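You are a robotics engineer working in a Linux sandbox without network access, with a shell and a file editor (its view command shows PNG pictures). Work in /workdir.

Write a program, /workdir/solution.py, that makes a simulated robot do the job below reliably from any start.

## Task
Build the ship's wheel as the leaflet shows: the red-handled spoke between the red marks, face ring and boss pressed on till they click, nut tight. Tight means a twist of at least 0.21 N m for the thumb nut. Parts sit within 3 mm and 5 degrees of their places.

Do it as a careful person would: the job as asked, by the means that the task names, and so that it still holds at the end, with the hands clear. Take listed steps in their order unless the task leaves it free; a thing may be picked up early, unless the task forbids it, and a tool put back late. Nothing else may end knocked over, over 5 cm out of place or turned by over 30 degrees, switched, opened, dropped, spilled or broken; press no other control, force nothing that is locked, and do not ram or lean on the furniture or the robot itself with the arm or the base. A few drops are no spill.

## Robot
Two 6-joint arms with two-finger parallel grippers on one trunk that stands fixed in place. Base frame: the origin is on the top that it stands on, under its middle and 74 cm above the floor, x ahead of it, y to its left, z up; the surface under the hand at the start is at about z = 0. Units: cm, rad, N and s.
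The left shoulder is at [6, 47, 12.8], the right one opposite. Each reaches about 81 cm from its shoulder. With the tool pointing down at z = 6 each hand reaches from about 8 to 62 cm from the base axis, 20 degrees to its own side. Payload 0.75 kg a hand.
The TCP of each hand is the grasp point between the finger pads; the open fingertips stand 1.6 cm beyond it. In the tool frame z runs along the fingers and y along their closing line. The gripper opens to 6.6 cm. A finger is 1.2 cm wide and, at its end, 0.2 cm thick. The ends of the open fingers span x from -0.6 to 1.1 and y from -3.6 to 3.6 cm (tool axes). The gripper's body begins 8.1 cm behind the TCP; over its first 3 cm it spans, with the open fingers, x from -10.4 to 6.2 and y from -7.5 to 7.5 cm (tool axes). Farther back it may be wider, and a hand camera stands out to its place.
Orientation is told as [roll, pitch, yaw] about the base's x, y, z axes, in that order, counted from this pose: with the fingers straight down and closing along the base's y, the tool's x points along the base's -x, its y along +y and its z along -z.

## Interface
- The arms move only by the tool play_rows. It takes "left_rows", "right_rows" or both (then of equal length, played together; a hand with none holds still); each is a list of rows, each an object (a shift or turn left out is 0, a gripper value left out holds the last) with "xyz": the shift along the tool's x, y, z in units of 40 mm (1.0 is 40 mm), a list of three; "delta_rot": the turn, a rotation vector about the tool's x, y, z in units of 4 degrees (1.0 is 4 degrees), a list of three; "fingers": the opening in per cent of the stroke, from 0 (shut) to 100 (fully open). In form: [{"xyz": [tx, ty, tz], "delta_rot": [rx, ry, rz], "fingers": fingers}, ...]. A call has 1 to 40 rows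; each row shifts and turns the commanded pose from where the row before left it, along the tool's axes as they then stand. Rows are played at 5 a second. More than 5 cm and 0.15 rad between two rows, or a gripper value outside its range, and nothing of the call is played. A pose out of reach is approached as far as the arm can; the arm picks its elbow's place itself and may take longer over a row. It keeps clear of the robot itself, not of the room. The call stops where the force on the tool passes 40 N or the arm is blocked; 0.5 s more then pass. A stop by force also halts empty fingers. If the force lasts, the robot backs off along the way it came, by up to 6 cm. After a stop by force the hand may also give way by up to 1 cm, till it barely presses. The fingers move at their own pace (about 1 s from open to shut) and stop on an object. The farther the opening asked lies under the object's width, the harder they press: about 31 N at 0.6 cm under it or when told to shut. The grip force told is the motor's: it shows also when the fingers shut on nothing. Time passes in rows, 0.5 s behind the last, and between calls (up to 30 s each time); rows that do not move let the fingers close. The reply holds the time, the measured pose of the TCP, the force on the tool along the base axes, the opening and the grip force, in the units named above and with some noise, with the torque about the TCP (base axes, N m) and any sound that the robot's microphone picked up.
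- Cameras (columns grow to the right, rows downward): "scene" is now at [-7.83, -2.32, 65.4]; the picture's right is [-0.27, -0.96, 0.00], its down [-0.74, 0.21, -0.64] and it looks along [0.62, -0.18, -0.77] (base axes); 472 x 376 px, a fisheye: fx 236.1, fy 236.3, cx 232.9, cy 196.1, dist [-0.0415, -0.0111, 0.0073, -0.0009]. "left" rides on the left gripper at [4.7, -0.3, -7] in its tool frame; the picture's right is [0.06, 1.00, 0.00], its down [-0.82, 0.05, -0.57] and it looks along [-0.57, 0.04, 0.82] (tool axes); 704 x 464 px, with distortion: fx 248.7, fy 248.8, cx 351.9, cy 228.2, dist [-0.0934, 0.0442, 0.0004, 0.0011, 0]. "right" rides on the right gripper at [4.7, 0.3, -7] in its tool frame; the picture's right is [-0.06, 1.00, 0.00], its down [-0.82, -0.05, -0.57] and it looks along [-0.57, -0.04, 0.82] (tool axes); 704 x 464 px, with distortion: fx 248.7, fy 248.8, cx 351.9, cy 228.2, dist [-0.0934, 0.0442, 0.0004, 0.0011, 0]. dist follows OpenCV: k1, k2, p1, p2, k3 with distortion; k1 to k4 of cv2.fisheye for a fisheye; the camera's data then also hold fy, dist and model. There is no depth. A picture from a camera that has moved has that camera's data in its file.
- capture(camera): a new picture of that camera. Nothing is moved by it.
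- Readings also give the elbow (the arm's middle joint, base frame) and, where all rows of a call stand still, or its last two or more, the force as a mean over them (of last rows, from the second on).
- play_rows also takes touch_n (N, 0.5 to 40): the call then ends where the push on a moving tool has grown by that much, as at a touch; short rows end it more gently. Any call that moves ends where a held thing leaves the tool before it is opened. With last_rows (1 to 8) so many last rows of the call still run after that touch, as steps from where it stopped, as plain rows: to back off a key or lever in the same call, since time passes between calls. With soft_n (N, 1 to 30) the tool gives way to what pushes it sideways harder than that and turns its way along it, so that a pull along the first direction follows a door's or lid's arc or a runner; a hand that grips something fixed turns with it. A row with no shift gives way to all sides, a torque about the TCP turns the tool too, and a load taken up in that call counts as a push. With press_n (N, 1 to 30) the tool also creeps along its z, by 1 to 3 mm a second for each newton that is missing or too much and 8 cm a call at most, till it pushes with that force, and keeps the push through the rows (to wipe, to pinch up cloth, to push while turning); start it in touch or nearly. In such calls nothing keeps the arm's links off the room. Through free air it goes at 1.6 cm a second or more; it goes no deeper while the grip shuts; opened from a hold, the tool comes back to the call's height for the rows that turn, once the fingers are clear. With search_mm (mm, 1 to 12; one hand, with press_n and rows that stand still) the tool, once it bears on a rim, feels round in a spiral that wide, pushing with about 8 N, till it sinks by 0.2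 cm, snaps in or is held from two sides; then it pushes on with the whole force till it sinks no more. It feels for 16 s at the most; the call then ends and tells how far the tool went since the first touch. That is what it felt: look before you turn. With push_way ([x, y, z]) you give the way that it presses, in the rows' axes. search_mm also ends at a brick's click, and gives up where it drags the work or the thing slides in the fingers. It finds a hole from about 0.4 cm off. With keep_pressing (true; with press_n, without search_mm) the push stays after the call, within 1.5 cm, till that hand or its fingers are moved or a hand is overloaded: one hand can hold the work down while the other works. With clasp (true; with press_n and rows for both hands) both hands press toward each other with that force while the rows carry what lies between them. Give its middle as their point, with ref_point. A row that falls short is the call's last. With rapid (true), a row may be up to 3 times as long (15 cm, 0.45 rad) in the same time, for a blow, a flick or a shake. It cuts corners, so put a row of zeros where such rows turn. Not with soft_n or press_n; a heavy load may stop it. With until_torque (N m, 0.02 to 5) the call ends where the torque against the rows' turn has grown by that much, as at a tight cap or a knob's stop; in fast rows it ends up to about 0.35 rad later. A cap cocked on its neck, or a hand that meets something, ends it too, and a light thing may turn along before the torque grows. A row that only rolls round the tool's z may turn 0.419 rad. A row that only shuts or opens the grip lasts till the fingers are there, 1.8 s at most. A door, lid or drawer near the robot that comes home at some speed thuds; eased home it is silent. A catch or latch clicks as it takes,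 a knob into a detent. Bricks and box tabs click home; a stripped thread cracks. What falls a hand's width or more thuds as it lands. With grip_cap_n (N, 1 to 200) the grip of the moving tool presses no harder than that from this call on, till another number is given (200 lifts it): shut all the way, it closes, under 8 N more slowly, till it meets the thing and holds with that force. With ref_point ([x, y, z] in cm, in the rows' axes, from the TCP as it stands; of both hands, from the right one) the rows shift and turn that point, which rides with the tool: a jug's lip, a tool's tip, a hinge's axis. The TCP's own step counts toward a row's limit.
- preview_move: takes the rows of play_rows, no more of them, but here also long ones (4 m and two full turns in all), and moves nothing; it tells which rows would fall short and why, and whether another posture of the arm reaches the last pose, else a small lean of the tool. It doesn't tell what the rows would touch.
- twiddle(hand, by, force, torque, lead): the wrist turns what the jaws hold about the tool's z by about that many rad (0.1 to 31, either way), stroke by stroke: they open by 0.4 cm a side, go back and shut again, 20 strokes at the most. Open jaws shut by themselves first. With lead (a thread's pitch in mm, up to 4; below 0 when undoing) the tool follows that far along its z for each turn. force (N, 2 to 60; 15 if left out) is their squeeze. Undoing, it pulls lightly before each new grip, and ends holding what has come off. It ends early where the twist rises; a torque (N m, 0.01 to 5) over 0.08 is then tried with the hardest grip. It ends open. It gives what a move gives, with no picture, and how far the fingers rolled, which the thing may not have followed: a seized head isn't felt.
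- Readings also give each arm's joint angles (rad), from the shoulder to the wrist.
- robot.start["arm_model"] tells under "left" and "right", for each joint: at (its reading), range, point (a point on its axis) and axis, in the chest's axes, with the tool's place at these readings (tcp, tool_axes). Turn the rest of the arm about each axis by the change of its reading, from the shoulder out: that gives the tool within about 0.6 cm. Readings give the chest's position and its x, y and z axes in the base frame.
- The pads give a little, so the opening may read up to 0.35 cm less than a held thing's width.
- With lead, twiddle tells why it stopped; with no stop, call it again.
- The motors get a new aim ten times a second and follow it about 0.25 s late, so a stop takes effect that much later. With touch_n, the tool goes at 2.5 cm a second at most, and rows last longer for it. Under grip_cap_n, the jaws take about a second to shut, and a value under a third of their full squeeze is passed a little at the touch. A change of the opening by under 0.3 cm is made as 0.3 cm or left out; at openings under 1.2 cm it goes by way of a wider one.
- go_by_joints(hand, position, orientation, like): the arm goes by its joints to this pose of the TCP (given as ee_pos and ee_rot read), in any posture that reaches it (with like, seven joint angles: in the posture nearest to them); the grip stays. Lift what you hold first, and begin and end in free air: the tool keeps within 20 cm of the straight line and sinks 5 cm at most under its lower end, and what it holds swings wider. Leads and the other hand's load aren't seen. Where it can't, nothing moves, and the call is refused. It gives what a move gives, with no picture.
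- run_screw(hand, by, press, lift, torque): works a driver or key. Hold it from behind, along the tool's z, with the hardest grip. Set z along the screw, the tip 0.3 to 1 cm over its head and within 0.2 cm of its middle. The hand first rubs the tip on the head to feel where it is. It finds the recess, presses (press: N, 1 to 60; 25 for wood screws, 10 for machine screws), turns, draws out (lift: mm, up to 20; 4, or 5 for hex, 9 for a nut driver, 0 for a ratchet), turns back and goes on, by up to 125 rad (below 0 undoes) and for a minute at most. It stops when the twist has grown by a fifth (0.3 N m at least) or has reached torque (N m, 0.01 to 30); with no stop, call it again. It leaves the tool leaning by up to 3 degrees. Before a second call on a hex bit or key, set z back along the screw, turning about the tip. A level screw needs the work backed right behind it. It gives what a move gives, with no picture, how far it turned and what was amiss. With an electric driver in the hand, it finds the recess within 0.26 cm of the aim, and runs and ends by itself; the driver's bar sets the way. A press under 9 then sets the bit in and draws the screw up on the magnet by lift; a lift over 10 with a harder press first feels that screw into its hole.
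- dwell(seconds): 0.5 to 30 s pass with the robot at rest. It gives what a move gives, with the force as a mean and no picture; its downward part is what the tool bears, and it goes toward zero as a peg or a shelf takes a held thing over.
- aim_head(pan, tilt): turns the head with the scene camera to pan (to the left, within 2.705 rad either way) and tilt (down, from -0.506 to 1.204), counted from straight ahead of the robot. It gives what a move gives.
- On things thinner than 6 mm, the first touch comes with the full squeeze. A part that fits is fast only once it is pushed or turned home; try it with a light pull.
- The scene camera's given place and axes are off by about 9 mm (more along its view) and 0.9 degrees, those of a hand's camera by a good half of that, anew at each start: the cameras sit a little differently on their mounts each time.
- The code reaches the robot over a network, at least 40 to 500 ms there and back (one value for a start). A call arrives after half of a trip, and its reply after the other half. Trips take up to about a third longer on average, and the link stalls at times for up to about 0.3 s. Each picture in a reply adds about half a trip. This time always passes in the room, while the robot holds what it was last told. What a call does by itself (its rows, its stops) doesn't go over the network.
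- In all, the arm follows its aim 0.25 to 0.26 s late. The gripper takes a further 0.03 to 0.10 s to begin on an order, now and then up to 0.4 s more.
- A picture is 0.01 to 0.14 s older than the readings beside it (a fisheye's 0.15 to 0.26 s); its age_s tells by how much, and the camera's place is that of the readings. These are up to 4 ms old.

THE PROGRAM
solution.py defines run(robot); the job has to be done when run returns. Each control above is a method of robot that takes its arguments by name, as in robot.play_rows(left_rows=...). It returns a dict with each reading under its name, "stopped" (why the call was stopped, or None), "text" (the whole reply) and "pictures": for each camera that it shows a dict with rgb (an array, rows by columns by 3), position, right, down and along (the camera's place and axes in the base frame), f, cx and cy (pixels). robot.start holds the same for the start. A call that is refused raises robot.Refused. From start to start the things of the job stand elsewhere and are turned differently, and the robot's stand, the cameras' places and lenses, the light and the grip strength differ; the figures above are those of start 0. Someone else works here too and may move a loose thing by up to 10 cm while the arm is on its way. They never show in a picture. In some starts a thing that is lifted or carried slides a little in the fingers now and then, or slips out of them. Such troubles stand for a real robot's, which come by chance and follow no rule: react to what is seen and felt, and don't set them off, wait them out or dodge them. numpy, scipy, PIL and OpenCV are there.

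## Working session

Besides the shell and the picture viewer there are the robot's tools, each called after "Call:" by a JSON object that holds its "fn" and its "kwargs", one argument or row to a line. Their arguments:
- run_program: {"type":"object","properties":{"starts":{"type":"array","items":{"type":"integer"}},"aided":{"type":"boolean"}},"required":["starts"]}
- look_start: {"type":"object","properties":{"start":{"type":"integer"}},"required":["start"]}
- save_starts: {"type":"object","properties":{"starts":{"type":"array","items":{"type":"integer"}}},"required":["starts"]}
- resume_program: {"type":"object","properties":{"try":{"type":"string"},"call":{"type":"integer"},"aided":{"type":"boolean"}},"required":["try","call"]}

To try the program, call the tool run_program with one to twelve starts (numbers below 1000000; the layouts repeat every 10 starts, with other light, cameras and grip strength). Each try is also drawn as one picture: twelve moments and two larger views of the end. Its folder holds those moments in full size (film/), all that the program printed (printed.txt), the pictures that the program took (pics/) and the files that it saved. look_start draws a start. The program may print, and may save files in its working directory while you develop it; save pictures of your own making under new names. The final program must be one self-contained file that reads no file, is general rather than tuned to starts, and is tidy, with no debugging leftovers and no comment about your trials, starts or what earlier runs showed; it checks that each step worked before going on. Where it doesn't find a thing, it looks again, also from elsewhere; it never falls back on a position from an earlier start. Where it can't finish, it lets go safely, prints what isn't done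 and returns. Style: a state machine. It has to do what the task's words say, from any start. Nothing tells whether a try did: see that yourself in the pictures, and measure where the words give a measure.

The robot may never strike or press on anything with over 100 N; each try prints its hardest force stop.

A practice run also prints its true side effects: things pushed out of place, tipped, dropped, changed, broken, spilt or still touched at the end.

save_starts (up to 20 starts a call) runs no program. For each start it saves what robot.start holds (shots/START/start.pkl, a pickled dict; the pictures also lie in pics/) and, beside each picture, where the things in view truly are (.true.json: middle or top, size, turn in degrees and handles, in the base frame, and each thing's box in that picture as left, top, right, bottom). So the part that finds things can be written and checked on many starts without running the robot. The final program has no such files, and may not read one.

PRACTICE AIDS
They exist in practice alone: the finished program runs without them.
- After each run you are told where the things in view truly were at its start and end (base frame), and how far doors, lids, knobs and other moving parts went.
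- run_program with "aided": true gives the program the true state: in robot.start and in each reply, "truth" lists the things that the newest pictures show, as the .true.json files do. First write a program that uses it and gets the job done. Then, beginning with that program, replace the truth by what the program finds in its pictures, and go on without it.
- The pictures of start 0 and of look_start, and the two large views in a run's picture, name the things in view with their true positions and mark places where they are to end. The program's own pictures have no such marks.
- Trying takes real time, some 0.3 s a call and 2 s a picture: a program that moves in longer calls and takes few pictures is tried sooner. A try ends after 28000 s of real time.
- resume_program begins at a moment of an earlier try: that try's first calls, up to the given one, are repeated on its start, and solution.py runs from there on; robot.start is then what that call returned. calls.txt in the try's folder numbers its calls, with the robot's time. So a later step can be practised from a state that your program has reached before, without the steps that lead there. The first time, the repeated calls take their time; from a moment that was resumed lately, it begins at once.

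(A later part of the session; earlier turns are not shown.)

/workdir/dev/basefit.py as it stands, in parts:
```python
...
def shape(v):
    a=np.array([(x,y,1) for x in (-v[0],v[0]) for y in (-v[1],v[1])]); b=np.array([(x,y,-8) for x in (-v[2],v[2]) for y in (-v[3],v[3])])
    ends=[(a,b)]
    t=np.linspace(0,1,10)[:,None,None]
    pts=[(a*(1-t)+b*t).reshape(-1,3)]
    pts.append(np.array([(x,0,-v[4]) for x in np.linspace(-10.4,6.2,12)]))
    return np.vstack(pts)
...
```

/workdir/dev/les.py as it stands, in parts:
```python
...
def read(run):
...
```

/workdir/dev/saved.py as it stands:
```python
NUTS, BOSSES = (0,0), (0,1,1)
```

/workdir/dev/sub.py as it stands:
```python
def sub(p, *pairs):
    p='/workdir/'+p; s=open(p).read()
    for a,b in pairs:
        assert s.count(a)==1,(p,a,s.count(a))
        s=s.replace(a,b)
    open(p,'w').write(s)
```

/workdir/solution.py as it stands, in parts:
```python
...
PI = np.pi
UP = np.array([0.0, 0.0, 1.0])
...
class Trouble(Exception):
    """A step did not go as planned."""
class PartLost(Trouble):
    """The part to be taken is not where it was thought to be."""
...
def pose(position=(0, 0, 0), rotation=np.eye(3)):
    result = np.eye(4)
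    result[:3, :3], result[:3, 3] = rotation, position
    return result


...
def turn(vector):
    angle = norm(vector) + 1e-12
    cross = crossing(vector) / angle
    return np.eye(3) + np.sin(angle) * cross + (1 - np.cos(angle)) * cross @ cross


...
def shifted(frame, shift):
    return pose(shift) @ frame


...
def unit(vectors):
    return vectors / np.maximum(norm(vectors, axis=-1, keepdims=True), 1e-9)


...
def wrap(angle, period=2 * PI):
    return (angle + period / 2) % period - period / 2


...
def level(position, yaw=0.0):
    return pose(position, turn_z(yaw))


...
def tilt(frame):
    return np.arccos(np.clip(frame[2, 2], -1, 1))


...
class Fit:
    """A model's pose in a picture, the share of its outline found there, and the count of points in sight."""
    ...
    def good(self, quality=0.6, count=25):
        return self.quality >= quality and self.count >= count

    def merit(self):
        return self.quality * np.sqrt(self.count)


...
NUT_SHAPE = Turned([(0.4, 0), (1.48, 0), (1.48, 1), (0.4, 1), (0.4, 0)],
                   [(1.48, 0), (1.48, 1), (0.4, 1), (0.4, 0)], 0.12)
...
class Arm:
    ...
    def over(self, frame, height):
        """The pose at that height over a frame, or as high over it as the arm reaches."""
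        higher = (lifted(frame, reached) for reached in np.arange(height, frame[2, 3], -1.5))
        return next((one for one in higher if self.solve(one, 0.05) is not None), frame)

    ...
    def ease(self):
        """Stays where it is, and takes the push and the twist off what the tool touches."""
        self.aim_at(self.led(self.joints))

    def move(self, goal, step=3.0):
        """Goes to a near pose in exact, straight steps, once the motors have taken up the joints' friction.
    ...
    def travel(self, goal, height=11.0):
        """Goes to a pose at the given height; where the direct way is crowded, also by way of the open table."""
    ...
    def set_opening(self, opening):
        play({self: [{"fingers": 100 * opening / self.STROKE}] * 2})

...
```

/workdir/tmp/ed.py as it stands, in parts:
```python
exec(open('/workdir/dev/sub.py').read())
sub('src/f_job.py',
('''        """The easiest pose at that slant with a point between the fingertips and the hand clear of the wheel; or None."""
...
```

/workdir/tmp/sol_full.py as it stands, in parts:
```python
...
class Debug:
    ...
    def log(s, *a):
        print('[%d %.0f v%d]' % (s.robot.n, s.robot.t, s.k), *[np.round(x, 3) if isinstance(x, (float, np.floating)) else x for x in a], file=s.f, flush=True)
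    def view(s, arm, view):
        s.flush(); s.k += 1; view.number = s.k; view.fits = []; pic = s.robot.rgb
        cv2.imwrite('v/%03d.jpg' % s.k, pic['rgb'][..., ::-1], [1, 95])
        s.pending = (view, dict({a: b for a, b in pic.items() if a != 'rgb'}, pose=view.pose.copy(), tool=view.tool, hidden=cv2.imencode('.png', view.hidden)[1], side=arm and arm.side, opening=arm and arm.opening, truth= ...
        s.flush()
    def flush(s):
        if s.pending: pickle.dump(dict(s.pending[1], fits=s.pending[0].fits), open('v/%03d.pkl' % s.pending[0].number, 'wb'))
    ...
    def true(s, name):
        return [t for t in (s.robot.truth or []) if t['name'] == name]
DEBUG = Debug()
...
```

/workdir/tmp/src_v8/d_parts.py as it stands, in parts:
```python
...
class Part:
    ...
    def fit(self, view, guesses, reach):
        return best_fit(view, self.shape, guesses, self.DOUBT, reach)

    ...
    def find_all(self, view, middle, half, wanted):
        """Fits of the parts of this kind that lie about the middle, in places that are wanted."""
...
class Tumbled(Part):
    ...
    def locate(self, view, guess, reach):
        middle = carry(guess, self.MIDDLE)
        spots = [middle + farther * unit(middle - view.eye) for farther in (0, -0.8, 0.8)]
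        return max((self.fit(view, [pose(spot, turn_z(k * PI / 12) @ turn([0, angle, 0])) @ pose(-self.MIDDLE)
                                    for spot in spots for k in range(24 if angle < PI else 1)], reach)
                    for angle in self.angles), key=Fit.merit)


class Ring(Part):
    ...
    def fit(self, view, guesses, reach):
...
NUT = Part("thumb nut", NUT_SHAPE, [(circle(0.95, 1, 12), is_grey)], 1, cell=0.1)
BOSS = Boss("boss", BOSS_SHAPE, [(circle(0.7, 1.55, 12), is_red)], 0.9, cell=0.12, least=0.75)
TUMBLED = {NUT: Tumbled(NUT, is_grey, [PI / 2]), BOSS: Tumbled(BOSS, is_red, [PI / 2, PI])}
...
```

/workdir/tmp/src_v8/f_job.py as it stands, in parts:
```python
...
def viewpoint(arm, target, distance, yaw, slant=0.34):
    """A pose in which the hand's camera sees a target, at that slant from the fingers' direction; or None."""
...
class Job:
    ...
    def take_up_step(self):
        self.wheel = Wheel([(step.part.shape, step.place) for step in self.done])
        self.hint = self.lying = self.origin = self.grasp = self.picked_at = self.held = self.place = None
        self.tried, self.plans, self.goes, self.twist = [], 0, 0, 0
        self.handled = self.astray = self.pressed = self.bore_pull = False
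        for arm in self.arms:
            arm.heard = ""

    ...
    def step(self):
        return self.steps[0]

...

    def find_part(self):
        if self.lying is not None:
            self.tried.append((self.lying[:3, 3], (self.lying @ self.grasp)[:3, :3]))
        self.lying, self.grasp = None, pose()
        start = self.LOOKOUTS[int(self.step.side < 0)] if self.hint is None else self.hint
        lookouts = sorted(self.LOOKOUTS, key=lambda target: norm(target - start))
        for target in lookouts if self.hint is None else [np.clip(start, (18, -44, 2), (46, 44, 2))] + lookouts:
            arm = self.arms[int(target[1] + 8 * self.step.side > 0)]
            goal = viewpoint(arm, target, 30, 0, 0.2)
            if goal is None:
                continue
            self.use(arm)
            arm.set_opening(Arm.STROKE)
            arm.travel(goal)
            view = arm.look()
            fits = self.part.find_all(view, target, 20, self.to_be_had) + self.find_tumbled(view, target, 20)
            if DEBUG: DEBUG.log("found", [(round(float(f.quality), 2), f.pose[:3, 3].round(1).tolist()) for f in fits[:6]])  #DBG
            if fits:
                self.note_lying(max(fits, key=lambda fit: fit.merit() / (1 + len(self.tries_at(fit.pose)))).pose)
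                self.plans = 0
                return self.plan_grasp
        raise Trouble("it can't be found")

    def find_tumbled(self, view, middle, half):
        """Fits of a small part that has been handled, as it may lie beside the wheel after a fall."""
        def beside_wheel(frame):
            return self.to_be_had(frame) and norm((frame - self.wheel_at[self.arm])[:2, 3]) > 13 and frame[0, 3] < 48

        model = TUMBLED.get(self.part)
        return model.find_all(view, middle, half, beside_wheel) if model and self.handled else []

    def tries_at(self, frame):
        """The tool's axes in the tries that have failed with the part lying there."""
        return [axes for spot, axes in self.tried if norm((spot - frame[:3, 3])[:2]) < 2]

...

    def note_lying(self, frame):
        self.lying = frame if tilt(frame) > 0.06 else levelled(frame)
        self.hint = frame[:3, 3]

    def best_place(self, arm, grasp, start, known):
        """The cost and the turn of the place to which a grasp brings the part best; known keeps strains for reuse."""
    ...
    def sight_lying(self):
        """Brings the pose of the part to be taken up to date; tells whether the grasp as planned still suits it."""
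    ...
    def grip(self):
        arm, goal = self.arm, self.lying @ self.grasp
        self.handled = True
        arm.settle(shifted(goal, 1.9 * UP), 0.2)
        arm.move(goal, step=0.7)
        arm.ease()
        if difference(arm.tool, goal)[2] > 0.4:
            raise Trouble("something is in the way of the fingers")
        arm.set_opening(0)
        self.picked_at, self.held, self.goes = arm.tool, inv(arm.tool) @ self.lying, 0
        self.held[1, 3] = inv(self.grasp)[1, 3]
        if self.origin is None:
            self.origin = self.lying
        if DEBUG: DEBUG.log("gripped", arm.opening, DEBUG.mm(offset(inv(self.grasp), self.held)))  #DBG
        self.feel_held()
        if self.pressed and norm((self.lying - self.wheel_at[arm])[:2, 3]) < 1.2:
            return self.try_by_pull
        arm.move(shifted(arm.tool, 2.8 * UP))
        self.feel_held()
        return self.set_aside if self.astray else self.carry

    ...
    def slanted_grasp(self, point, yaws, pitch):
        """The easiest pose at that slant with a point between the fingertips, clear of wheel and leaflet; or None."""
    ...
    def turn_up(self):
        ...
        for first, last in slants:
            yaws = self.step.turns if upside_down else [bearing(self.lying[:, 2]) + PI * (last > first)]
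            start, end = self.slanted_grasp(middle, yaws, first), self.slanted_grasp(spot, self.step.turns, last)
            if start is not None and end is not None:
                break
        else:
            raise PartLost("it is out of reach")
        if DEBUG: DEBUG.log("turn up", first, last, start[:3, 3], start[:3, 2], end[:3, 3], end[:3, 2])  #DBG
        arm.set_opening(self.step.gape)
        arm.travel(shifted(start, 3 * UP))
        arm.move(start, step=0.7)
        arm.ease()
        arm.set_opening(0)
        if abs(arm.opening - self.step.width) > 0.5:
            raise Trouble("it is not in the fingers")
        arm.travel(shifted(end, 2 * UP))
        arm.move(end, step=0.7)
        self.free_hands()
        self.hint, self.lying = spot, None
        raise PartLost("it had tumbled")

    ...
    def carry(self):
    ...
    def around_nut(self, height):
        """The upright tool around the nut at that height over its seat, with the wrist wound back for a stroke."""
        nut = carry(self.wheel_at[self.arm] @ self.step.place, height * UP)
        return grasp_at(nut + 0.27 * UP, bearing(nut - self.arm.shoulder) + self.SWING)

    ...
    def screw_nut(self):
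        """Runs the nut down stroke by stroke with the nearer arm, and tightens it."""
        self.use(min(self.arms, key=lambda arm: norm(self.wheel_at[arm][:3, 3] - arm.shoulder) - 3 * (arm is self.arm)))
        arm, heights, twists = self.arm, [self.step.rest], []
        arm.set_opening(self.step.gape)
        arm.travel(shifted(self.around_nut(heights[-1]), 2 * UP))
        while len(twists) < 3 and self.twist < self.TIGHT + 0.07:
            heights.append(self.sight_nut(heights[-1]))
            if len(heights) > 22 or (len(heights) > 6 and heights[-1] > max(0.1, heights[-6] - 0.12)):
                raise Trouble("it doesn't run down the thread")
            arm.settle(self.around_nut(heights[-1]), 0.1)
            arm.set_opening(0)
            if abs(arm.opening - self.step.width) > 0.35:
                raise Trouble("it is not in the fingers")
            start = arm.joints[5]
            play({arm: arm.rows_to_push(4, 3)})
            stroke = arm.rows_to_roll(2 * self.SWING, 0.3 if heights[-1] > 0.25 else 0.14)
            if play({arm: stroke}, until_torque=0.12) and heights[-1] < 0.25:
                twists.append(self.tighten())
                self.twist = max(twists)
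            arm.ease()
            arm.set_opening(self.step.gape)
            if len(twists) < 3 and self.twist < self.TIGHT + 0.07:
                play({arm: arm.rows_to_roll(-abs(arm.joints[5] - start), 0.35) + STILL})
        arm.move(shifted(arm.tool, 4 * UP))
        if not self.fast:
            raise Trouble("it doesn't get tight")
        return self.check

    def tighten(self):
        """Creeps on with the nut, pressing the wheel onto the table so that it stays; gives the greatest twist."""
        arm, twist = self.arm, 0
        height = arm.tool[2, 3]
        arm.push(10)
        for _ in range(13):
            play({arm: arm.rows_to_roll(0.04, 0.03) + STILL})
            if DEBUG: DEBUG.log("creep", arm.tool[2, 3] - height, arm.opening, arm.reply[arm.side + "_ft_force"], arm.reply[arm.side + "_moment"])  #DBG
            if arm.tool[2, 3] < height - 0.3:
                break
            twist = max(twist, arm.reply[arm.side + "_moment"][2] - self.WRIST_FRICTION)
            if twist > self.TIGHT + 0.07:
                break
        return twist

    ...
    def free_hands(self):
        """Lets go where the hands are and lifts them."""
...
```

```bash
cd /workdir && cat runs/046_start121/printed.txt | cut -c1-200 | head -60; grep -n -E " nut |creep" runs/046_start121/log.txt | cut -c1-200 | head -40; cat dev/debug.py | head -120
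```

```text
{'name': 'wheel parts board', 'centre': [31.6, -33.7, 0.8], 'size': [31.0, 24.0, 1.6], 'yaw': -92.0, 'tilt': 0, 'foot_top_z': [0.0, 1.6]}
TIP thumb nut 0 from [([35.6, -46.4, 1.4], 0)]
  plan thumb nut 96 [ 31.6 -27.3   1.3] [([30.2, -27.2, 2.4], 90)]
Setback with the thumb nut: it had tumbled.
TIP thumb nut 0 from [([35.3, -46.6, 1.4], 0)]
  plan thumb nut 90 [ 39.1 -44.2   2.6] [([38.0, -44.2, 2.4], 90)]
Setback with the thumb nut: it had tumbled.
  plan thumb nut 0 [ 36.5 -46.2   0.5] [([35.3, -46.6, 1.4], 180)]
Setback with the thumb nut: it doesn't run down the thread.
Setback with the thumb nut: it doesn't run down the thread.
Setback with the thumb nut: it doesn't run down the thread.
Setback with the thumb nut: it doesn't run down the thread.
Setback with the thumb nut: it doesn't run down the thread.
Setback with the thumb nut: it doesn't run down the thread.
Setback with the thumb nut: it doesn't run down the thread.
Setback with the thumb nut: it doesn't run down the thread.
Setback with the thumb nut: it doesn't run down the thread.
Setback with the thumb nut: it doesn't run down the thread.
Setback with the thumb nut: it doesn't run down the thread.
Not done: thumb nut, boss.
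94:[248 266 v31] == find_part thumb nut 2 right
96:[256 275 v32] == plan_grasp thumb nut 2 right
98:[333 356 v33] == find_part thumb nut 2 right
100:[339 365 v34] == plan_grasp thumb nut 2 right
101:[339 365 v34] == turn_up thumb nut 2 right
106:[386 423 v35] == recover thumb nut 2 right
107:[386 423 v35] == find_part thumb nut 2 right
109:[392 431 v36] == plan_grasp thumb nut 2 right
111:[470 518 v37] == find_part thumb nut 2 right
113:[476 525 v38] == plan_grasp thumb nut 2 right
114:[476 525 v38] == turn_up thumb nut 2 right
119:[521 572 v39] == recover thumb nut 2 right
120:[521 572 v39] == find_part thumb nut 2 right
122:[527 580 v40] == plan_grasp thumb nut 2 right
124:[527 580 v40] == approach thumb nut 2 right
126:[534 588 v41] == grip thumb nut 2 right
128:[545 599 v41] == carry thumb nut 2 right
129:[552 608 v41] == line_up thumb nut 2 right
136:[556 611 v43] == lower thumb nut 2 right
140:[560 614 v44] == release thumb nut 2 right
141:[565 620 v44] == check thumb nut 2 right
143:[566 620 v45] in place? thumb nut 0.782 142 [-0.1  0.4 -0.2 -0.  -0.   0. ] T[0.0, -0.1, 4.9] -67/180
144:[566 620 v45] == fasten thumb nut 2 right
145:[566 620 v45] == screw_nut thumb nut 2 right
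147:[572 630 v46] nut 0.817 [ 0.1  0.4 -0.4 -0.1  0.  -0. ] T[0.0, -0.1, 4.9] -67/180
149:[581 652 v47] nut 0.871 [ 0.5 -0.  -0.2 -0.   0.1 -0. ] T[-0.1, 0.0, 4.9] 43/180
151:[590 674 v48] nut 0.734 [ 0.1  0.9 -0.  -0.1  0.1  0. ] T[0.0, -0.1, 4.9] 156/180
153:[601 699 v49] nut 0.807 [-0.3  0.3 -0.9 -0.1 -0.   0. ] T[0.0, -0.1, 4.9] -100/180
155:[608 718 v50] nut 0.829 [ 0.5  0.  -0.2 -0.1  0.1 -0. ] T[-0.1, 0.0, 4.9] 16/180
157:[615 738 v51] nut 0.857 [ 0.4  0.2 -0.3 -0.   0.1 -0. ] T[-0.1, 0.0, 4.9] 127/180
159:[624 760 v52] nut 0.843 [ 0.2  0.  -0.4 -0.   0.1  0. ] T[0.0, 0.0, 4.9] -128/180
161:[633 781 v53] nut 0.814 [ 0.2  0.2 -0.4 -0.   0.1 -0. ] T[-0.1, 0.0, 4.9] -14/180
163:[646 805 v54] nut 0.791 [ 0.5 -0.3 -0.3 -0.   0.1 -0. ] T[-0.1, 0.0, 4.9] 106/180
165:[655 827 v55] nut 0.864 [ 0.3  0.5 -0.3 -0.1  0.  -0. ] T[-0.1, -0.1, 4.9] -135/180
167:[664 848 v56] nut 0.864 [ 0.3  0.2 -0.3 -0.1  0.1  0. ] T[-0.1, -0.1, 4.9] -20/180
169:[673 872 v57] nut 0.829 [-0.2  0.4 -0.7 -0.1  0.   0. ] T[0.0, -0.1, 4.9] 89/180
171:[682 893 v58] nut 0.829 [ 0.5  0.  -0.2 -0.   0.1 -0. ] T[-0.1, 0.0, 4.9] -163/180
173:[691 914 v59] nut 0.857 [-0.3  0.4 -0.7 -0.1 -0.  -0. ] T[0.0, -0.1, 4.9] -44/180
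175:[700 934 v60] nut 0.842 [ 0.5 -0.4 -0.4  0.   0.1 -0. ] T[-0.1, 0.0, 4.9] 75/180
177:[709 957 v61] nut 0.835 [ 0.2 -0.2 -0.6  0.   0.  -0. ] T[0.0, 0.0, 4.9] -165/180
import pickle, time, os
np.set_printoptions(precision=3, suppress=True, linewidth=220)
class Spy:
    def __init__(s, robot):
        s.r = robot; s.start = robot.start; s.Refused = robot.Refused; s.n = 0; s.t = robot.start.get('time', 0); s.truth = robot.start.get('truth')
    def __getattr__(s, name):
        def call(**k):
            brief = {a: (len(b) if a.endswith('rows') and isinstance(b, list) else b) for a, b in k.items() if a not in ('like', 'position', 'orientation')}
            try: r = getattr(s.r, name)(**k)
            except s.Refused as e:
                DEBUG.log('REFUSED', name, brief, e); raise
            s.n += 1; s.t = r.get('time', s.t); s.truth = r.get('truth') or s.truth
            if name == 'capture': s.rgb = r['pictures'][k['camera']]
            extra = {a: b for a, b in r.items() if not a.startswith(('left_', 'right_', 'chest', 'head', 'left joints', 'right joints')) and a not in ('time', 'text', 'pictures', 'truth', 'taken') and b is not None}
            h = k.get('hand') or ('left' if 'left_rows' in k else 'right')
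            print(s.n, s.t, name, brief, *([r[h + '_ee_pos'], 'F', r[h + '_ft_force'], 'M', r[h + '_moment'], r[h + '_opening'], r[h + '_grip_force']] if h + '_ee_pos' in r else []), extra or '', file=DEBUG.calls, flush=True)
            extra.pop('stops so far', None)
            if extra: DEBUG.log('   >>', name, str(extra)[:300])
            return r
        return call
class Debug:
    def __init__(s):
        s.f = open('log.txt', 'w'); s.calls = open('mycalls.txt', 'w'); s.les = open('lessons.txt', 'w'); s.k = 0; s.robot = None; os.makedirs('v', exist_ok=True); s.pending = None
    def wrap(s, robot):
        s.robot = Spy(robot); return s.robot
    def log(s, *a):
        print('[%d %.0f v%d]' % (s.robot.n, s.robot.t, s.k), *[np.round(x, 3) if isinstance(x, (float, np.floating)) else x for x in a], file=s.f, flush=True)
    def view(s, arm, view):
        s.flush(); s.k += 1; view.number = s.k; view.fits = []; pic = s.robot.rgb
        cv2.imwrite('v/%03d.jpg' % s.k, pic['rgb'][..., ::-1], [1, 95])
        s.pending = (view, dict({a: b for a, b in pic.items() if a != 'rgb'}, pose=view.pose.copy(), tool=view.tool, hidden=cv2.imencode('.png', view.hidden)[1], side=arm and arm.side, opening=arm and arm.opening, truth=s.robot.truth))
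        s.flush()
    def flush(s):
        if s.pending: pickle.dump(dict(s.pending[1], fits=s.pending[0].fits), open('v/%03d.pkl' % s.pending[0].number, 'wb'))
    def fit(s, view, frame, points, found, name):
        if hasattr(view, 'fits'): view.fits.append((name, frame, view.project(carry(frame, points)).astype(np.float16), found))
    def step(s, arm, goal, change):
        print(s.robot.n, arm.side[0], (change * 1000).round(0), ((arm.joints - goal) * 1000).round(0), (10 * difference(arm.chain.forward(arm.joints), arm.chain.forward(goal))[:3]).round(1), '|', *goal.round(3), s.job.arm.opening, s.now, file=s.les, flush=True)
    def true(s, name):
        return [t for t in (s.robot.truth or []) if t['name'] == name]
DEBUG = Debug()
def _mm(six): return np.r_[six[:3] * 10, np.degrees(six[3:])].round(1)
def _brief(part, step=None):
    name = {'boss': 'red boss', 'red-handled spoke': 'red handled spoke'}.get(part.name, part.name); w = DEBUG.true('wheel back')
    T = DEBUG.true(name)
    if name == 'spoke' and w: T = [t for t in T if norm(np.subtract(t['centre'], w[0]['centre'])) < 13 and abs(wrap(np.radians(t['yaw'] - w[0]['yaw']) - bearing((step or DEBUG.job.step).place[:, 0]))) < .35]
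    return ' '.join('T%s %d/%d' % (np.round(np.array(t['centre']) - ([*w[0]['centre'][:2], 0] if w and name != 'wheel back' else 0), 1).tolist(), t['yaw'], t['tilt']) for t in T)
def _state(job, state):
    DEBUG.job = job; DEBUG.now = state.__name__; DEBUG.log('==', state.__name__, job.part.name if job.steps else '', len(job.steps), job.arm.side)
DEBUG.mm, DEBUG.brief, DEBUG.state = _mm, _brief, _state
def _trouble(job, trouble):
    DEBUG.log('!! TROUBLE', trouble)
    try:
        r = job.robot.r.capture(camera='scene'); DEBUG.robot.n += 1
        cv2.imwrite('v/%03d_scene.jpg' % DEBUG.k, r['pictures']['scene']['rgb'][..., ::-1], [1, 95])
        name = {'boss': 'red boss', 'red-handled spoke': 'red handled spoke'}.get(job.part.name, job.part.name)
        DEBUG.log('   truth', [(t['centre'], t['yaw'], t['tilt']) for t in r.get('truth') or [] if t['name'] in (name, 'wheel back')])
    except Exception as e: DEBUG.log('   no scene', e)
DEBUG.trouble = _trouble

def _path(arm, path):
    c = [arm.crowding(j) for j in path]
    if max(c) > .5: DEBUG.log('CROWDED', arm.side, round(max(c), 1), np.argmax(c), len(c), arm.chain.forward(path[np.argmax(c)])[:3, 3].round(), path[np.argmax(c)])
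DEBUG.path = _path
```

```bash
cd /workdir && python3 - <<'E'
import glob,re,numpy as np
F=[];P=[];L=[];H=[];H2=[]
for f in sorted(glob.glob('runs/0[2-4]*/log.txt')):
    part=None;first=False
    for l in open(f):
        m=re.search(r'== (\w+) (.*?) \d+ (left|right)',l)
        if m:
            part=m.group(2)
            if m.group(1)=='screw_nut': first=True; hs=[]; H2.append((f,hs))
        if part=='thumb nut':
            if '] found [(' in l:
                q=max(float(x) for x in re.findall(r'\((\d\.\d+), \[',l)); F.append((q,f))
            m=re.search(r'in place\? thumb nut ([\d.]+)',l)
            if m: P.append((float(m.group(1)),f))
            m=re.search(r'\] nut ([\d.]+) \[(.*?)\]',l)
            if m:
                h=float(m.group(2).split()[2]); hs.append(h)
                if first: H.append((h,f)); first=False
print(len(F),sorted(F)[:22]); print(len(P),sorted(P)[:12]); print(len(H),[x for x in sorted(H) if '046_start121' not in x[1]][:12], sorted(H)[-3:])
for f,hs in H2[-30:]: print(f,hs[:14])
E
```

```text
160 [(0.55, 'runs/038_start55/log.txt'), (0.55, 'runs/038_start55/log.txt'), (0.55, 'runs/043_start122/log.txt'), (0.55, 'runs/043_start122/log.txt'), (0.55, 'runs/043_start122/log.txt'), (0.56, 'runs/038_start55/log.txt'), (0.56, 'runs/043_start122/log.txt'), (0.56, 'runs/046_start122/log.txt'), (0.57, 'runs/043_start122/log.txt'), (0.57, 'runs/043_start122/log.txt'), (0.57, 'runs/043_start122/log.txt'), (0.57, 'runs/046_start122/log.txt'), (0.58, 'runs/043_start122/log.txt'), (0.58, 'runs/046_start122/log.txt'), (0.58, 'runs/046_start122/log.txt'), (0.6, 'runs/038_start55/log.txt'), (0.6, 'runs/043_start122/log.txt'), (0.6, 'runs/043_start122/log.txt'), (0.6, 'runs/046_start122/log.txt'), (0.6, 'runs/046_start122/log.txt'), (0.64, 'runs/043_start122/log.txt'),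 (0.71, 'runs/046_start124/log.txt')]
228 [(0.21, 'runs/038_start55/log.txt'), (0.217, 'runs/030_start55/log.txt'), (0.224, 'runs/030_start55/log.txt'), (0.225, 'runs/026_start47/log.txt'), (0.231, 'runs/030_start55/log.txt'), (0.238, 'runs/030_start55/log.txt'), (0.238, 'runs/038_start55/log.txt'), (0.243, 'runs/030_start55/log.txt'), (0.243, 'runs/038_start50/log.txt'), (0.245, 'runs/026_start47/log.txt'), (0.245, 'runs/030_start55/log.txt'), (0.245, 'runs/030_start55/log.txt')]
87 [(6.4, 'runs/038_start52/log.txt'), (6.4, 'runs/038_start53/log.txt'), (6.6, 'runs/036_start100/log.txt'), (6.6, 'runs/037_start100/log.txt'), (6.6, 'runs/042_start110/log.txt'), (6.7, 'runs/025_start43/log.txt'), (6.7, 'runs/043_start125/log.txt'), (6.7, 'runs/046_start124/log.txt'), (6.8, 'runs/023_start33/log.txt'), (6.8, 'runs/029_start50/log.txt'), (6.8, 'runs/038_start56/log.txt'), (6.8, 'runs/043_start121/log.txt')] [(7.6, 'runs/043_start123/log.txt'), (7.8, 'runs/029_start51/log.txt'), (7.8, 'runs/038_start57/log.txt')]
runs/041_start116/log.txt [7.2, 6.4, 5.6, 4.5, 3.9, 3.0, 1.8, 1.0, 0.1, -0.4]
runs/041_start118/log.txt [7.2, 6.4, 5.5, 4.7, 3.7, 2.8, 1.9, 1.0, 0.1]
runs/042_start110/log.txt [6.6, 6.0, 5.3, 4.3, 3.6, 2.3, 1.5, 0.7, -0.1]
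runs/042_start114/log.txt [7.2, 6.1, 5.4, 4.6, 3.4, 2.5, 1.7, 0.8, -0.1]
runs/042_start116/log.txt [7.1, 6.1, 5.3, 4.4, 3.6, 2.7, 1.7, 0.9, 0.3, -0.6]
runs/042_start118/log.txt [7.3, 6.7, 5.7, 4.8, 4.0, 3.3, 2.4, 1.4, 0.3, -0.2]
runs/043_start120/log.txt [7.2, 6.4, 5.6, 4.6, 3.9, 2.9, 1.7, 1.0, 0.2, -0.3]
runs/043_start121/log.txt [6.8, 6.0, 5.2, 4.2, 3.2, 2.4, 1.5, 0.7, -0.2]
runs/043_start123/log.txt [7.6, 6.6, 5.7, 4.9, 4.0, 3.2, 2.2, 1.3, 0.4]
runs/043_start124/log.txt [7.2, 6.0, 5.0, 4.2, 3.5, 2.1, 1.4, 0.5, -0.3]
runs/043_start125/log.txt [6.7, 6.0, 5.2, 4.7, 3.2, 2.4, 1.6, 0.7, -0.3]
runs/043_start126/log.txt [7.2, 6.3, 5.4, 4.5, 4.0, 2.9, 1.9, 1.0, 0.2, -0.4]
runs/043_start127/log.txt [7.2, 6.4, 5.4, 4.6, 4.1, 2.7, 1.8, 1.0, 0.1]
runs/043_start128/log.txt [7.2, 6.2, 5.4, 4.4, 3.4, 2.5, 1.7, 0.8, 0.0]
runs/043_start129/log.txt [7.0, 6.1, 5.4, 4.6, 3.4, 2.6, 1.7, 0.8, -0.0]
runs/043_start130/log.txt [6.9, 6.0, 5.3, 4.3, 3.6, 2.5, 1.5, 0.8, -0.1]
runs/043_start134/log.txt [7.1, 6.3, 5.3, 4.6, 3.5, 2.7, 1.7, 0.8, -0.0]
runs/046_start121/log.txt [-0.4, -0.2, -0.0, -0.9, -0.2, -0.3, -0.4, -0.4, -0.3, -0.3, -0.3, -0.7, -0.2, -0.7]
runs/046_start121/log.txt [-0.2, -0.6, -0.2, -0.2, -0.5, -0.5, -0.4, -0.3, -0.3, -0.4, -0.6, -0.3, -0.7, -0.7]
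runs/046_start121/log.txt [-0.3, -0.2, -0.6, -0.4, -0.2, -0.8, -1.0, -0.4, -0.4, -0.7, -0.7, -0.6, -0.4, -0.2]
runs/046_start121/log.txt [-0.9, -0.3, -0.4, -0.2, -1.0, 0.3, 0.5, 0.4, -0.3, 0.2, 0.1, 0.2, 0.6, 0.2]
runs/046_start121/log.txt [-0.2, -0.5, -0.8, -0.3, -0.3, -0.5, -0.9, -0.6, -0.4, -0.8, -0.3, -0.3, -0.2, -0.2]
runs/046_start121/log.txt [-0.2, -0.2, -0.2, -0.7, -0.2, -0.1, -0.2, -0.8, -0.7, -0.2, -0.4, -0.5, -0.1, -0.7]
runs/046_start121/log.txt [-0.1, 0.1, -0.4, -0.4, -0.3, -0.0, -0.5, -0.5, -0.6, 0.1, 0.1, -0.2, -0.3, -0.3]
runs/046_start121/log.txt [-1.0, -0.5, -0.7, -0.5, -0.7, -0.6, -0.5, -0.5, -0.4, -0.2, -0.9, -0.5, 0.1, -0.1]
runs/046_start121/log.txt [-0.4, -0.4, -0.6, -0.9, -0.2, -0.2, -0.7, -1.0, -0.2, -0.1, -0.4, -0.4, -0.8, -0.3]
runs/046_start121/log.txt [-0.3, -0.5, -0.7, -0.1, -0.6, -0.3, -1.0, -1.0, -0.3, -0.2, -0.5, -1.0, -0.3, -0.3]
runs/046_start121/log.txt [-0.8, -0.7, -0.7, -0.3, -0.2, -0.6, -0.4, -0.2, -0.6, -0.9, -0.1, -0.3, -0.3, -0.2]
runs/046_start122/log.txt [7.4, 6.6, 5.6, 4.8, 4.1, 3.0, 2.6, 1.3, 0.4]
runs/046_start124/log.txt [6.7, 6.3, 5.3, 4.4, 3.6, 2.4, 1.6, 0.8, -0.2, -0.4, -0.6]
```

```bash
cd /workdir && python3 - <<'E'
import glob,re,numpy as np
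F=[];P=[]
for f in sorted(glob.glob('runs/0[2-4]*/log.txt')):
    part=None
    for l in open(f):
        m=re.search(r'== (\w+) (.*?) \d+ (left|right)',l)
        if m: part=m.group(2); st=m.group(1)
        if part=='thumb nut':
            if '] found [(' in l:
                q=max(float(x) for x in re.findall(r'\((\d\.\d+), \[',l)); F.append((q,f[5:-8]))
            m=re.search(r'in place\? thumb nut ([\d.]+)',l)
            if m: P.append((float(m.group(1)),st,f[5:-8]))
print([p for p in sorted(P) if .4<p[0]<.74]); print([p for p in sorted(F) if .6<p[0]<.85])
E
grep -n "def good" -A8 src/b_view.py; grep -n "def levelled" -A6 src/a_geometry.py; grep -n "def tilt" -A4 src/a_geometry.py
```

```text
[(0.415, 'survey', '030_start55'), (0.42, 'survey', '038_start50'), (0.427, 'survey', '030_start55'), (0.437, 'survey', '030_start55'), (0.444, 'survey', '030_start55'), (0.446, 'survey', '030_start51'), (0.46, 'survey', '046_start121'), (0.46, 'survey', '046_start121'), (0.475, 'survey', '030_start55'), (0.475, 'survey', '046_start121'), (0.479, 'survey', '046_start121'), (0.482, 'survey', '046_start121'), (0.482, 'survey', '046_start121'), (0.482, 'survey', '046_start121'), (0.486, 'survey', '030_start55'), (0.486, 'survey', '046_start121'), (0.486, 'survey', '046_start121'), (0.49, 'survey', '045_start122'), (0.5, 'survey', '046_start121'), (0.503, 'survey', '045_start122'), (0.503, 'survey', '045_start122'), (0.514, 'survey', '045_start122'), (0.517, 'survey', '045_start122'), (0.517, 'survey', '045_start122'), (0.718, 'check', '029_start59'), (0.723, 'check', '023_start33'), (0.739, 'check', '030_start51')]
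[(0.64, '043_start122'), (0.71, '046_start124'), (0.74, '045_start122'), (0.79, '038_start55'), (0.79, '045_start122'), (0.79, '046_start121'), (0.8, '038_start55'), (0.81, '024_start37'), (0.81, '029_start59'), (0.81, '038_start55'), (0.81, '043_start124'), (0.81, '045_start122'), (0.82, '038_start55'), (0.82, '038_start55'), (0.83, '038_start55'), (0.83, '038_start55'), (0.83, '046_start124'), (0.84, '023_start20'), (0.84, '029_start55')]
168:    def good(self, quality=0.6, count=25):
169-        return self.quality >= quality and self.count >= count
170-
171-    def merit(self):
172-        return self.quality * np.sqrt(self.count)
173-
174-
175-def edge_weights(contrast, misses, reach):
176-    return np.minimum(contrast / 0.08, 1) * (contrast > 0.015) / (1 + (misses / (0.3 * reach)) ** 2) ** 2
115:def levelled(frame):
116-    return level(frame[:3, 3], bearing(frame[:, 0]))
117-
118-
119-def tilt(frame):
120-    return np.arccos(np.clip(frame[2, 2], -1, 1))
121-
119:def tilt(frame):
120-    return np.arccos(np.clip(frame[2, 2], -1, 1))
121-
122-
123-def tool_axes(yaw, pitch=0.0):
```

```bash
cd /workdir && python3 - <<'E'
import glob,re,numpy as np,collections
F=collections.defaultdict(list)
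for f in sorted(glob.glob('runs/0[34]*/log.txt')):
    part=None; lines=open(f).read().split('\n')
    for i,l in enumerate(lines):
        m=re.search(r'== (\w+) (.*?) \d+ (left|right)',l)
        if m: part=m.group(2); st=m.group(1)
        if '] found [(' in l:
            q=max(float(x) for x in re.findall(r'\((\d\.\d+), \[',l))
            nxt=next((('grip' if '== grip' in k else k.split('TROUBLE')[1]) for k in lines[i+1:] if '== grip' in k or 'TROUBLE' in k),None)
            F[part].append((q,f[5:-8],nxt))
for p,v in F.items():
    print(p,len(v),[x for x in sorted(v) if x[0]<.72])
E
```

```text
red-handled spoke 57 [(0.55, '030_start53', ' it is not where it was'), (0.56, '030_start53', ' it is not where it was'), (0.56, '030_start53', ' it is not where it was'), (0.56, '030_start53', ' it is not where it was'), (0.56, '030_start53', ' it is not where it was'), (0.57, '030_start53', ' it is not where it was'), (0.57, '030_start53', ' it is not where it was'), (0.6, '030_start53', ' it is not where it was'), (0.62, '030_start53', ' it is not where it was'), (0.69, '043_start125', 'grip')]
spoke 338 [(0.58, '043_start127', 'grip'), (0.59, '030_start51', 'grip'), (0.61, '043_start127', 'grip'), (0.63, '041_start118', 'grip'), (0.64, '043_start125', 'grip'), (0.65, '030_start52', 'grip'), (0.65, '039_start112', 'grip'), (0.67, '030_start52', 'grip'), (0.67, '038_start52', 'grip'), (0.69, '036_start101', 'grip'), (0.69, '043_start125', 'grip'), (0.7, '036_start101', 'grip'), (0.7, '038_start52', 'grip'), (0.71, '036_start101', 'grip'), (0.71, '038_start52', 'grip'), (0.71, '039_start111', 'grip'), (0.71, '039_start112', 'grip'), (0.71, '043_start120', 'grip'), (0.71, '043_start121', 'grip'), (0.71, '043_start134', 'grip')]
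face ring 94 [(0.6, '038_start51', 'grip'), (0.64, '038_start51', 'grip'), (0.66, '043_start124', 'grip'), (0.67, '041_start114', 'grip'), (0.67, '042_start114', 'grip'), (0.68, '041_start114', 'grip'), (0.68, '041_start114', 'grip'), (0.68, '042_start114', 'grip'), (0.69, '038_start52', 'grip'), (0.69, '038_start57', 'grip'), (0.7, '038_start55', 'grip'), (0.7, '038_start57', 'grip'), (0.7, '041_start110', 'grip'), (0.7, '041_start110', 'grip'), (0.7, '042_start110', 'grip'), (0.7, '042_start110', 'grip'), (0.71, '038_start51', 'grip'), (0.71, '038_start55', 'grip'), (0.71, '038_start57', 'grip'), (0.71, '041_start110', 'grip'), (0.71, '041_start110', 'grip'), (0.71, '041_start110', 'grip')]
hub plate 106 [(0.56, '038_start55', 'grip'), (0.56, '043_start125', 'grip'), (0.56, '045_start124', ' it is not where it was'), (0.57, '045_start124', 'grip'), (0.59, '045_start122', 'grip'), (0.61, '039_start119', 'grip'), (0.62, '039_start113', 'grip'), (0.63, '038_start53', 'grip'), (0.63, '045_start122', 'grip'), (0.63, '045_start124', 'grip'), (0.64, '030_start51', 'grip'), (0.64, '045_start123', 'grip'), (0.65, '038_start56', 'grip'), (0.65, '043_start123', 'grip'), (0.65, '045_start122', 'grip'), (0.66, '045_start122', 'grip'), (0.66, '045_start125', 'grip'), (0.67, '038_start51', 'grip'), (0.67, '038_start53', 'grip'), (0.67, '043_start123', ' it is not where it was'), (0.67, '045_start120', 'grip'), (0.67, '045_start121', 'grip'), (0.67, '045_start124', 'grip'), (0.68, '030_start51', 'grip'), (0.68, '038_start57', 'grip'), (0.68, '045_start123', 'grip'), (0.68, '045_start123', 'grip'), (0.69, '038_start50', 'grip'), (0.69, '043_start124', 'grip'), (0.7, '038_start52', 'grip'), (0.7, '038_start53', 'grip'), (0.7, '039_start115', 'grip'), (0.71, '030_start52', 'grip'), (0.71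, '039_start117', 'grip'), (0.71, '045_start120', 'grip'), (0.71, '045_start122', 'grip')]
thumb nut 125 [(0.55, '038_start55', ' it is not where it was'), (0.55, '038_start55', ' it is not where it was'), (0.55, '043_start122', ' it is not where it was'), (0.55, '043_start122', ' it is not where it was'), (0.55, '043_start122', ' it is not where it was'), (0.56, '038_start55', ' it is not where it was'), (0.56, '043_start122', ' it is not where it was'), (0.56, '046_start122', ' it is not where it was'), (0.57, '043_start122', ' it is not where it was'), (0.57, '043_start122', ' it is not where it was'), (0.57, '043_start122', ' it is not where it was'), (0.57, '046_start122', ' it is not where it was'), (0.58, '043_start122', ' it is not where it was'), (0.58, '046_start122', ' it is not where it was'), (0.58, '046_start122', ' it is not where it was'), (0.6, '038_start55', ' it is not where it was'), (0.6, '043_start122', ' it is not where it was'), (0.6, '043_start122', ' it is not where it was'), (0.6, '046_start122', ' it is not where it was'), (0.6, '046_start122', ' it is not where it was'), (0.64, '043_start122', ' it is not where it was'), (0.71, '046_start124', ' it had tumbled')]Traceback (most recent call last):
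  File "<stdin>", line 13, in <module>
TypeError: '<' not supported between instances of 'NoneType' and 'str'
```

```bash
cd /workdir && python3 - <<'E'
exec(open('/workdir/dev/sub.py').read())
sub('src/d_parts.py',
("""        spots = [middle + farther * unit(middle - view.eye) for farther in (0, -0.8, 0.8)]
        return max(""","""        spots = [middle + farther * unit(middle - view.eye) for farther in (0, -0.8, 0.8)]
        angles = {*self.angles, PI} if tilt(guess) > 2.4 else self.angles
        return max("""),
("for angle in self.angles), key=Fit.merit)","for angle in angles), key=Fit.merit)"))
sub('src/f_job.py',
("""        self.tried, self.plans, self.goes, self.twist = [], 0, 0, 0
""","""        self.tried, self.facing = [], UP
        self.plans = self.goes = self.strokes = self.twist = 0
"""),
("""    def find_part(self):
        if self.lying is not None:""","""    def find_part(self):
        \"\"\"Looks from one lookout after another. Once a find has come to nothing, a weak one is only the last resort.\"\"\"
        if self.lying is not None:"""),
("""        lookouts = sorted(self.LOOKOUTS, key=lambda target: norm(target - start))
""","""        lookouts = sorted(self.LOOKOUTS, key=lambda target: norm(target - start))
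        fits, enough = [], 0.7 if self.step.setbacks and isinstance(self.trouble, PartLost) else 0
"""),
("""            fits = self.part.find_all(view, target, 20, self.to_be_had) + self.find_tumbled(view, target, 20)
""","""            fits += self.part.find_all(view, target, 20, self.to_be_had) + self.find_tumbled(view, target, 20)
"""),
("""            if fits:
                self.note_lying(max(fits, key=lambda fit: fit.merit() / (1 + len(self.tries_at(fit.pose)))).pose)
                self.plans = 0
                return self.plan_grasp
        raise Trouble("it can't be found")
""","""            if any(fit.good(enough) for fit in fits):
                break
        if not fits:
            raise Trouble("it can't be found")
        self.note_lying(max(fits, key=lambda fit: fit.merit() / (1 + len(self.tries_at(fit.pose)))).pose)
        self.plans = 0
        return self.plan_grasp
"""),
("[:2, 3]) > 13 and frame[0, 3] < 48","[:2, 3]) > 12 and frame[0, 3] < 48"),
("""    def note_lying(self, frame):
""","""    def note_lying(self, frame):
        \"\"\"The nut's faces look alike, so its top is taken to face the way it was left.\"\"\"
        if self.part is NUT and frame[:3, 2] @ (self.facing + 0.3 * UP) < 0:
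            frame = frame @ pose(NUT_SHAPE.height * UP, turn([PI, 0, 0]))
"""),
("""        self.picked_at, self.held, self.goes = arm.tool, inv(arm.tool) @ self.lying, 0
""","""        self.picked_at, self.held, self.goes, self.strokes = arm.tool, inv(arm.tool) @ self.lying, 0, 0
"""),
("""        arm.set_opening(self.step.gape)
        arm.travel(shifted(start, 3 * UP))
""","""        self.handled = True
        arm.set_opening(self.step.gape)
        arm.travel(shifted(start, 3 * UP))
"""),
("""        self.hint, self.lying = spot, None
        raise PartLost("it had tumbled")""","""        self.hint, self.facing, self.lying = spot, (end @ inv(start) @ self.lying)[:3, 2], None
        raise PartLost("it had tumbled")"""),
("""            if len(heights) > 22 or""","""            if heights[-1] < 0.35 - 0.1 * self.strokes:
                return self.take_off_nut
            if len(heights) > 18 or"""),
("""            start = arm.joints[5]
""","""            start, self.strokes = arm.joints[5], self.strokes + 1
"""),
("""    def tighten(self):
""","""    def take_off_nut(self):
        \"\"\"A nut that slides down the stud without being turned is upside down. It is set aside to be turned over.\"\"\"
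        self.lying = self.wheel_at[self.arm] @ self.step.place
        self.grasp, self.facing, self.astray = inv(self.lying) @ self.around_nut(0), -UP, True
        return self.grip

    def tighten(self):
"""))
E
cat > dev/tip.py <<'E'
class Tipper(Job):
    """Tips the nut and the boss over on purpose before they are built in."""
    PATIENCE = 8
    def __init__(s, robot):
        super().__init__(robot)
        s.rng = np.random.default_rng(int(abs(robot.start['left_ee_pos'][0] * 1e4 + robot.start['pictures']['scene']['f'] * 1e3)))
        s.steps = s.steps[8:]; s.take_up_step(); s.left = {NUT: list(NUTS), BOSS: list(BOSSES)}; s.wrong = False
    def state_of(s):
        return [(t['centre'], t['tilt']) for t in DEBUG.true({'boss': 'red boss'}.get(s.part.name, s.part.name))]
    def sight_tumbled(s):
        super().sight_tumbled()
        if s.wrong and tilt(s.lying) < 2.4:
            s.wrong = False; print('  WRONG WAY')
            s.lying = s.lying @ pose(UP, turn([PI, 0, 0]))
    def screw_nut(s):
        if s.strokes > 14: print('STOP'); return None
        return super().screw_nut()
    def take_off_nut(s):
        print('  take off', s.state_of()); return super().take_off_nut()
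    def plan_grasp(s):
        if not (s.left.get(s.part) and tilt(s.lying) < 1):
            if s.part in TUMBLED: print('  plan', s.part.name, int(np.degrees(tilt(s.lying))), s.lying[:3, 3].round(1), s.state_of())
            return super().plan_grasp()
        arm = s.arm
        arm.travel(viewpoint(arm, s.lying[:3, 3], 15, 0)); s.sight_lying()
        if tilt(s.lying) > 1: return s.plan_grasp
        if s.origin is None: s.origin = s.lying
        s.wrong = s.left[s.part].pop(0); s.step.setbacks = 0; s.tried = []
        print('TIP', s.part.name, s.wrong, 'from', s.state_of())
        start = s.slanted_grasp(carry(s.lying, .7 * UP), s.step.turns, .67)
        board = DEBUG.boards
        for _ in range(200):
            spot = np.array([s.rng.uniform(22, 44), s.rng.uniform(-48, -12), 0])
            loc = carry(inv(board), spot); on = abs(loc[0]) < BW and abs(loc[1]) < BD
            if min(abs(abs(loc[0]) - BW), abs(abs(loc[1]) - BD)) < 2: continue
            spot[2] = .9 * on + s.part.shape.radius + .1
            end = s.slanted_grasp(spot, [s.rng.uniform(0, 7)], -.9)
            if end is not None and norm((spot - s.wheel_at[arm][:3, 3])[:2]) > 17: break
        s.handled = True
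        arm.set_opening(s.step.gape); arm.travel(shifted(start, 3 * UP)); arm.move(start, step=.7); arm.ease(); arm.set_opening(0)
        arm.travel(shifted(end, 2 * UP)); arm.move(end, step=.7); s.free_hands()
        s.facing = (end @ inv(start) @ s.lying)[:3, 2]
        s.hint, s.lying = spot + [s.rng.normal(0, 3), s.rng.normal(0, 3), 0], None
        return s.find_part
BW, BD = 15.5, 12
def run(robot):
    b = min((t for t in robot.start['truth'] if t['name'] == 'wheel parts board'), key=lambda t: t['centre'][1]); print(b)
    DEBUG.boards = level(b['centre'], np.radians(b['yaw']))
    job = Tipper(DEBUG.wrap(robot))
    try: job.run()
    finally: DEBUG.flush()
E
echo "NUTS, BOSSES = (1,), (1,)" > dev/saved.py; python3 build.py saved.py tip.py; python3 -c "import ast;ast.parse(open('solution.py').read())"
```

```text
2057 lines
```

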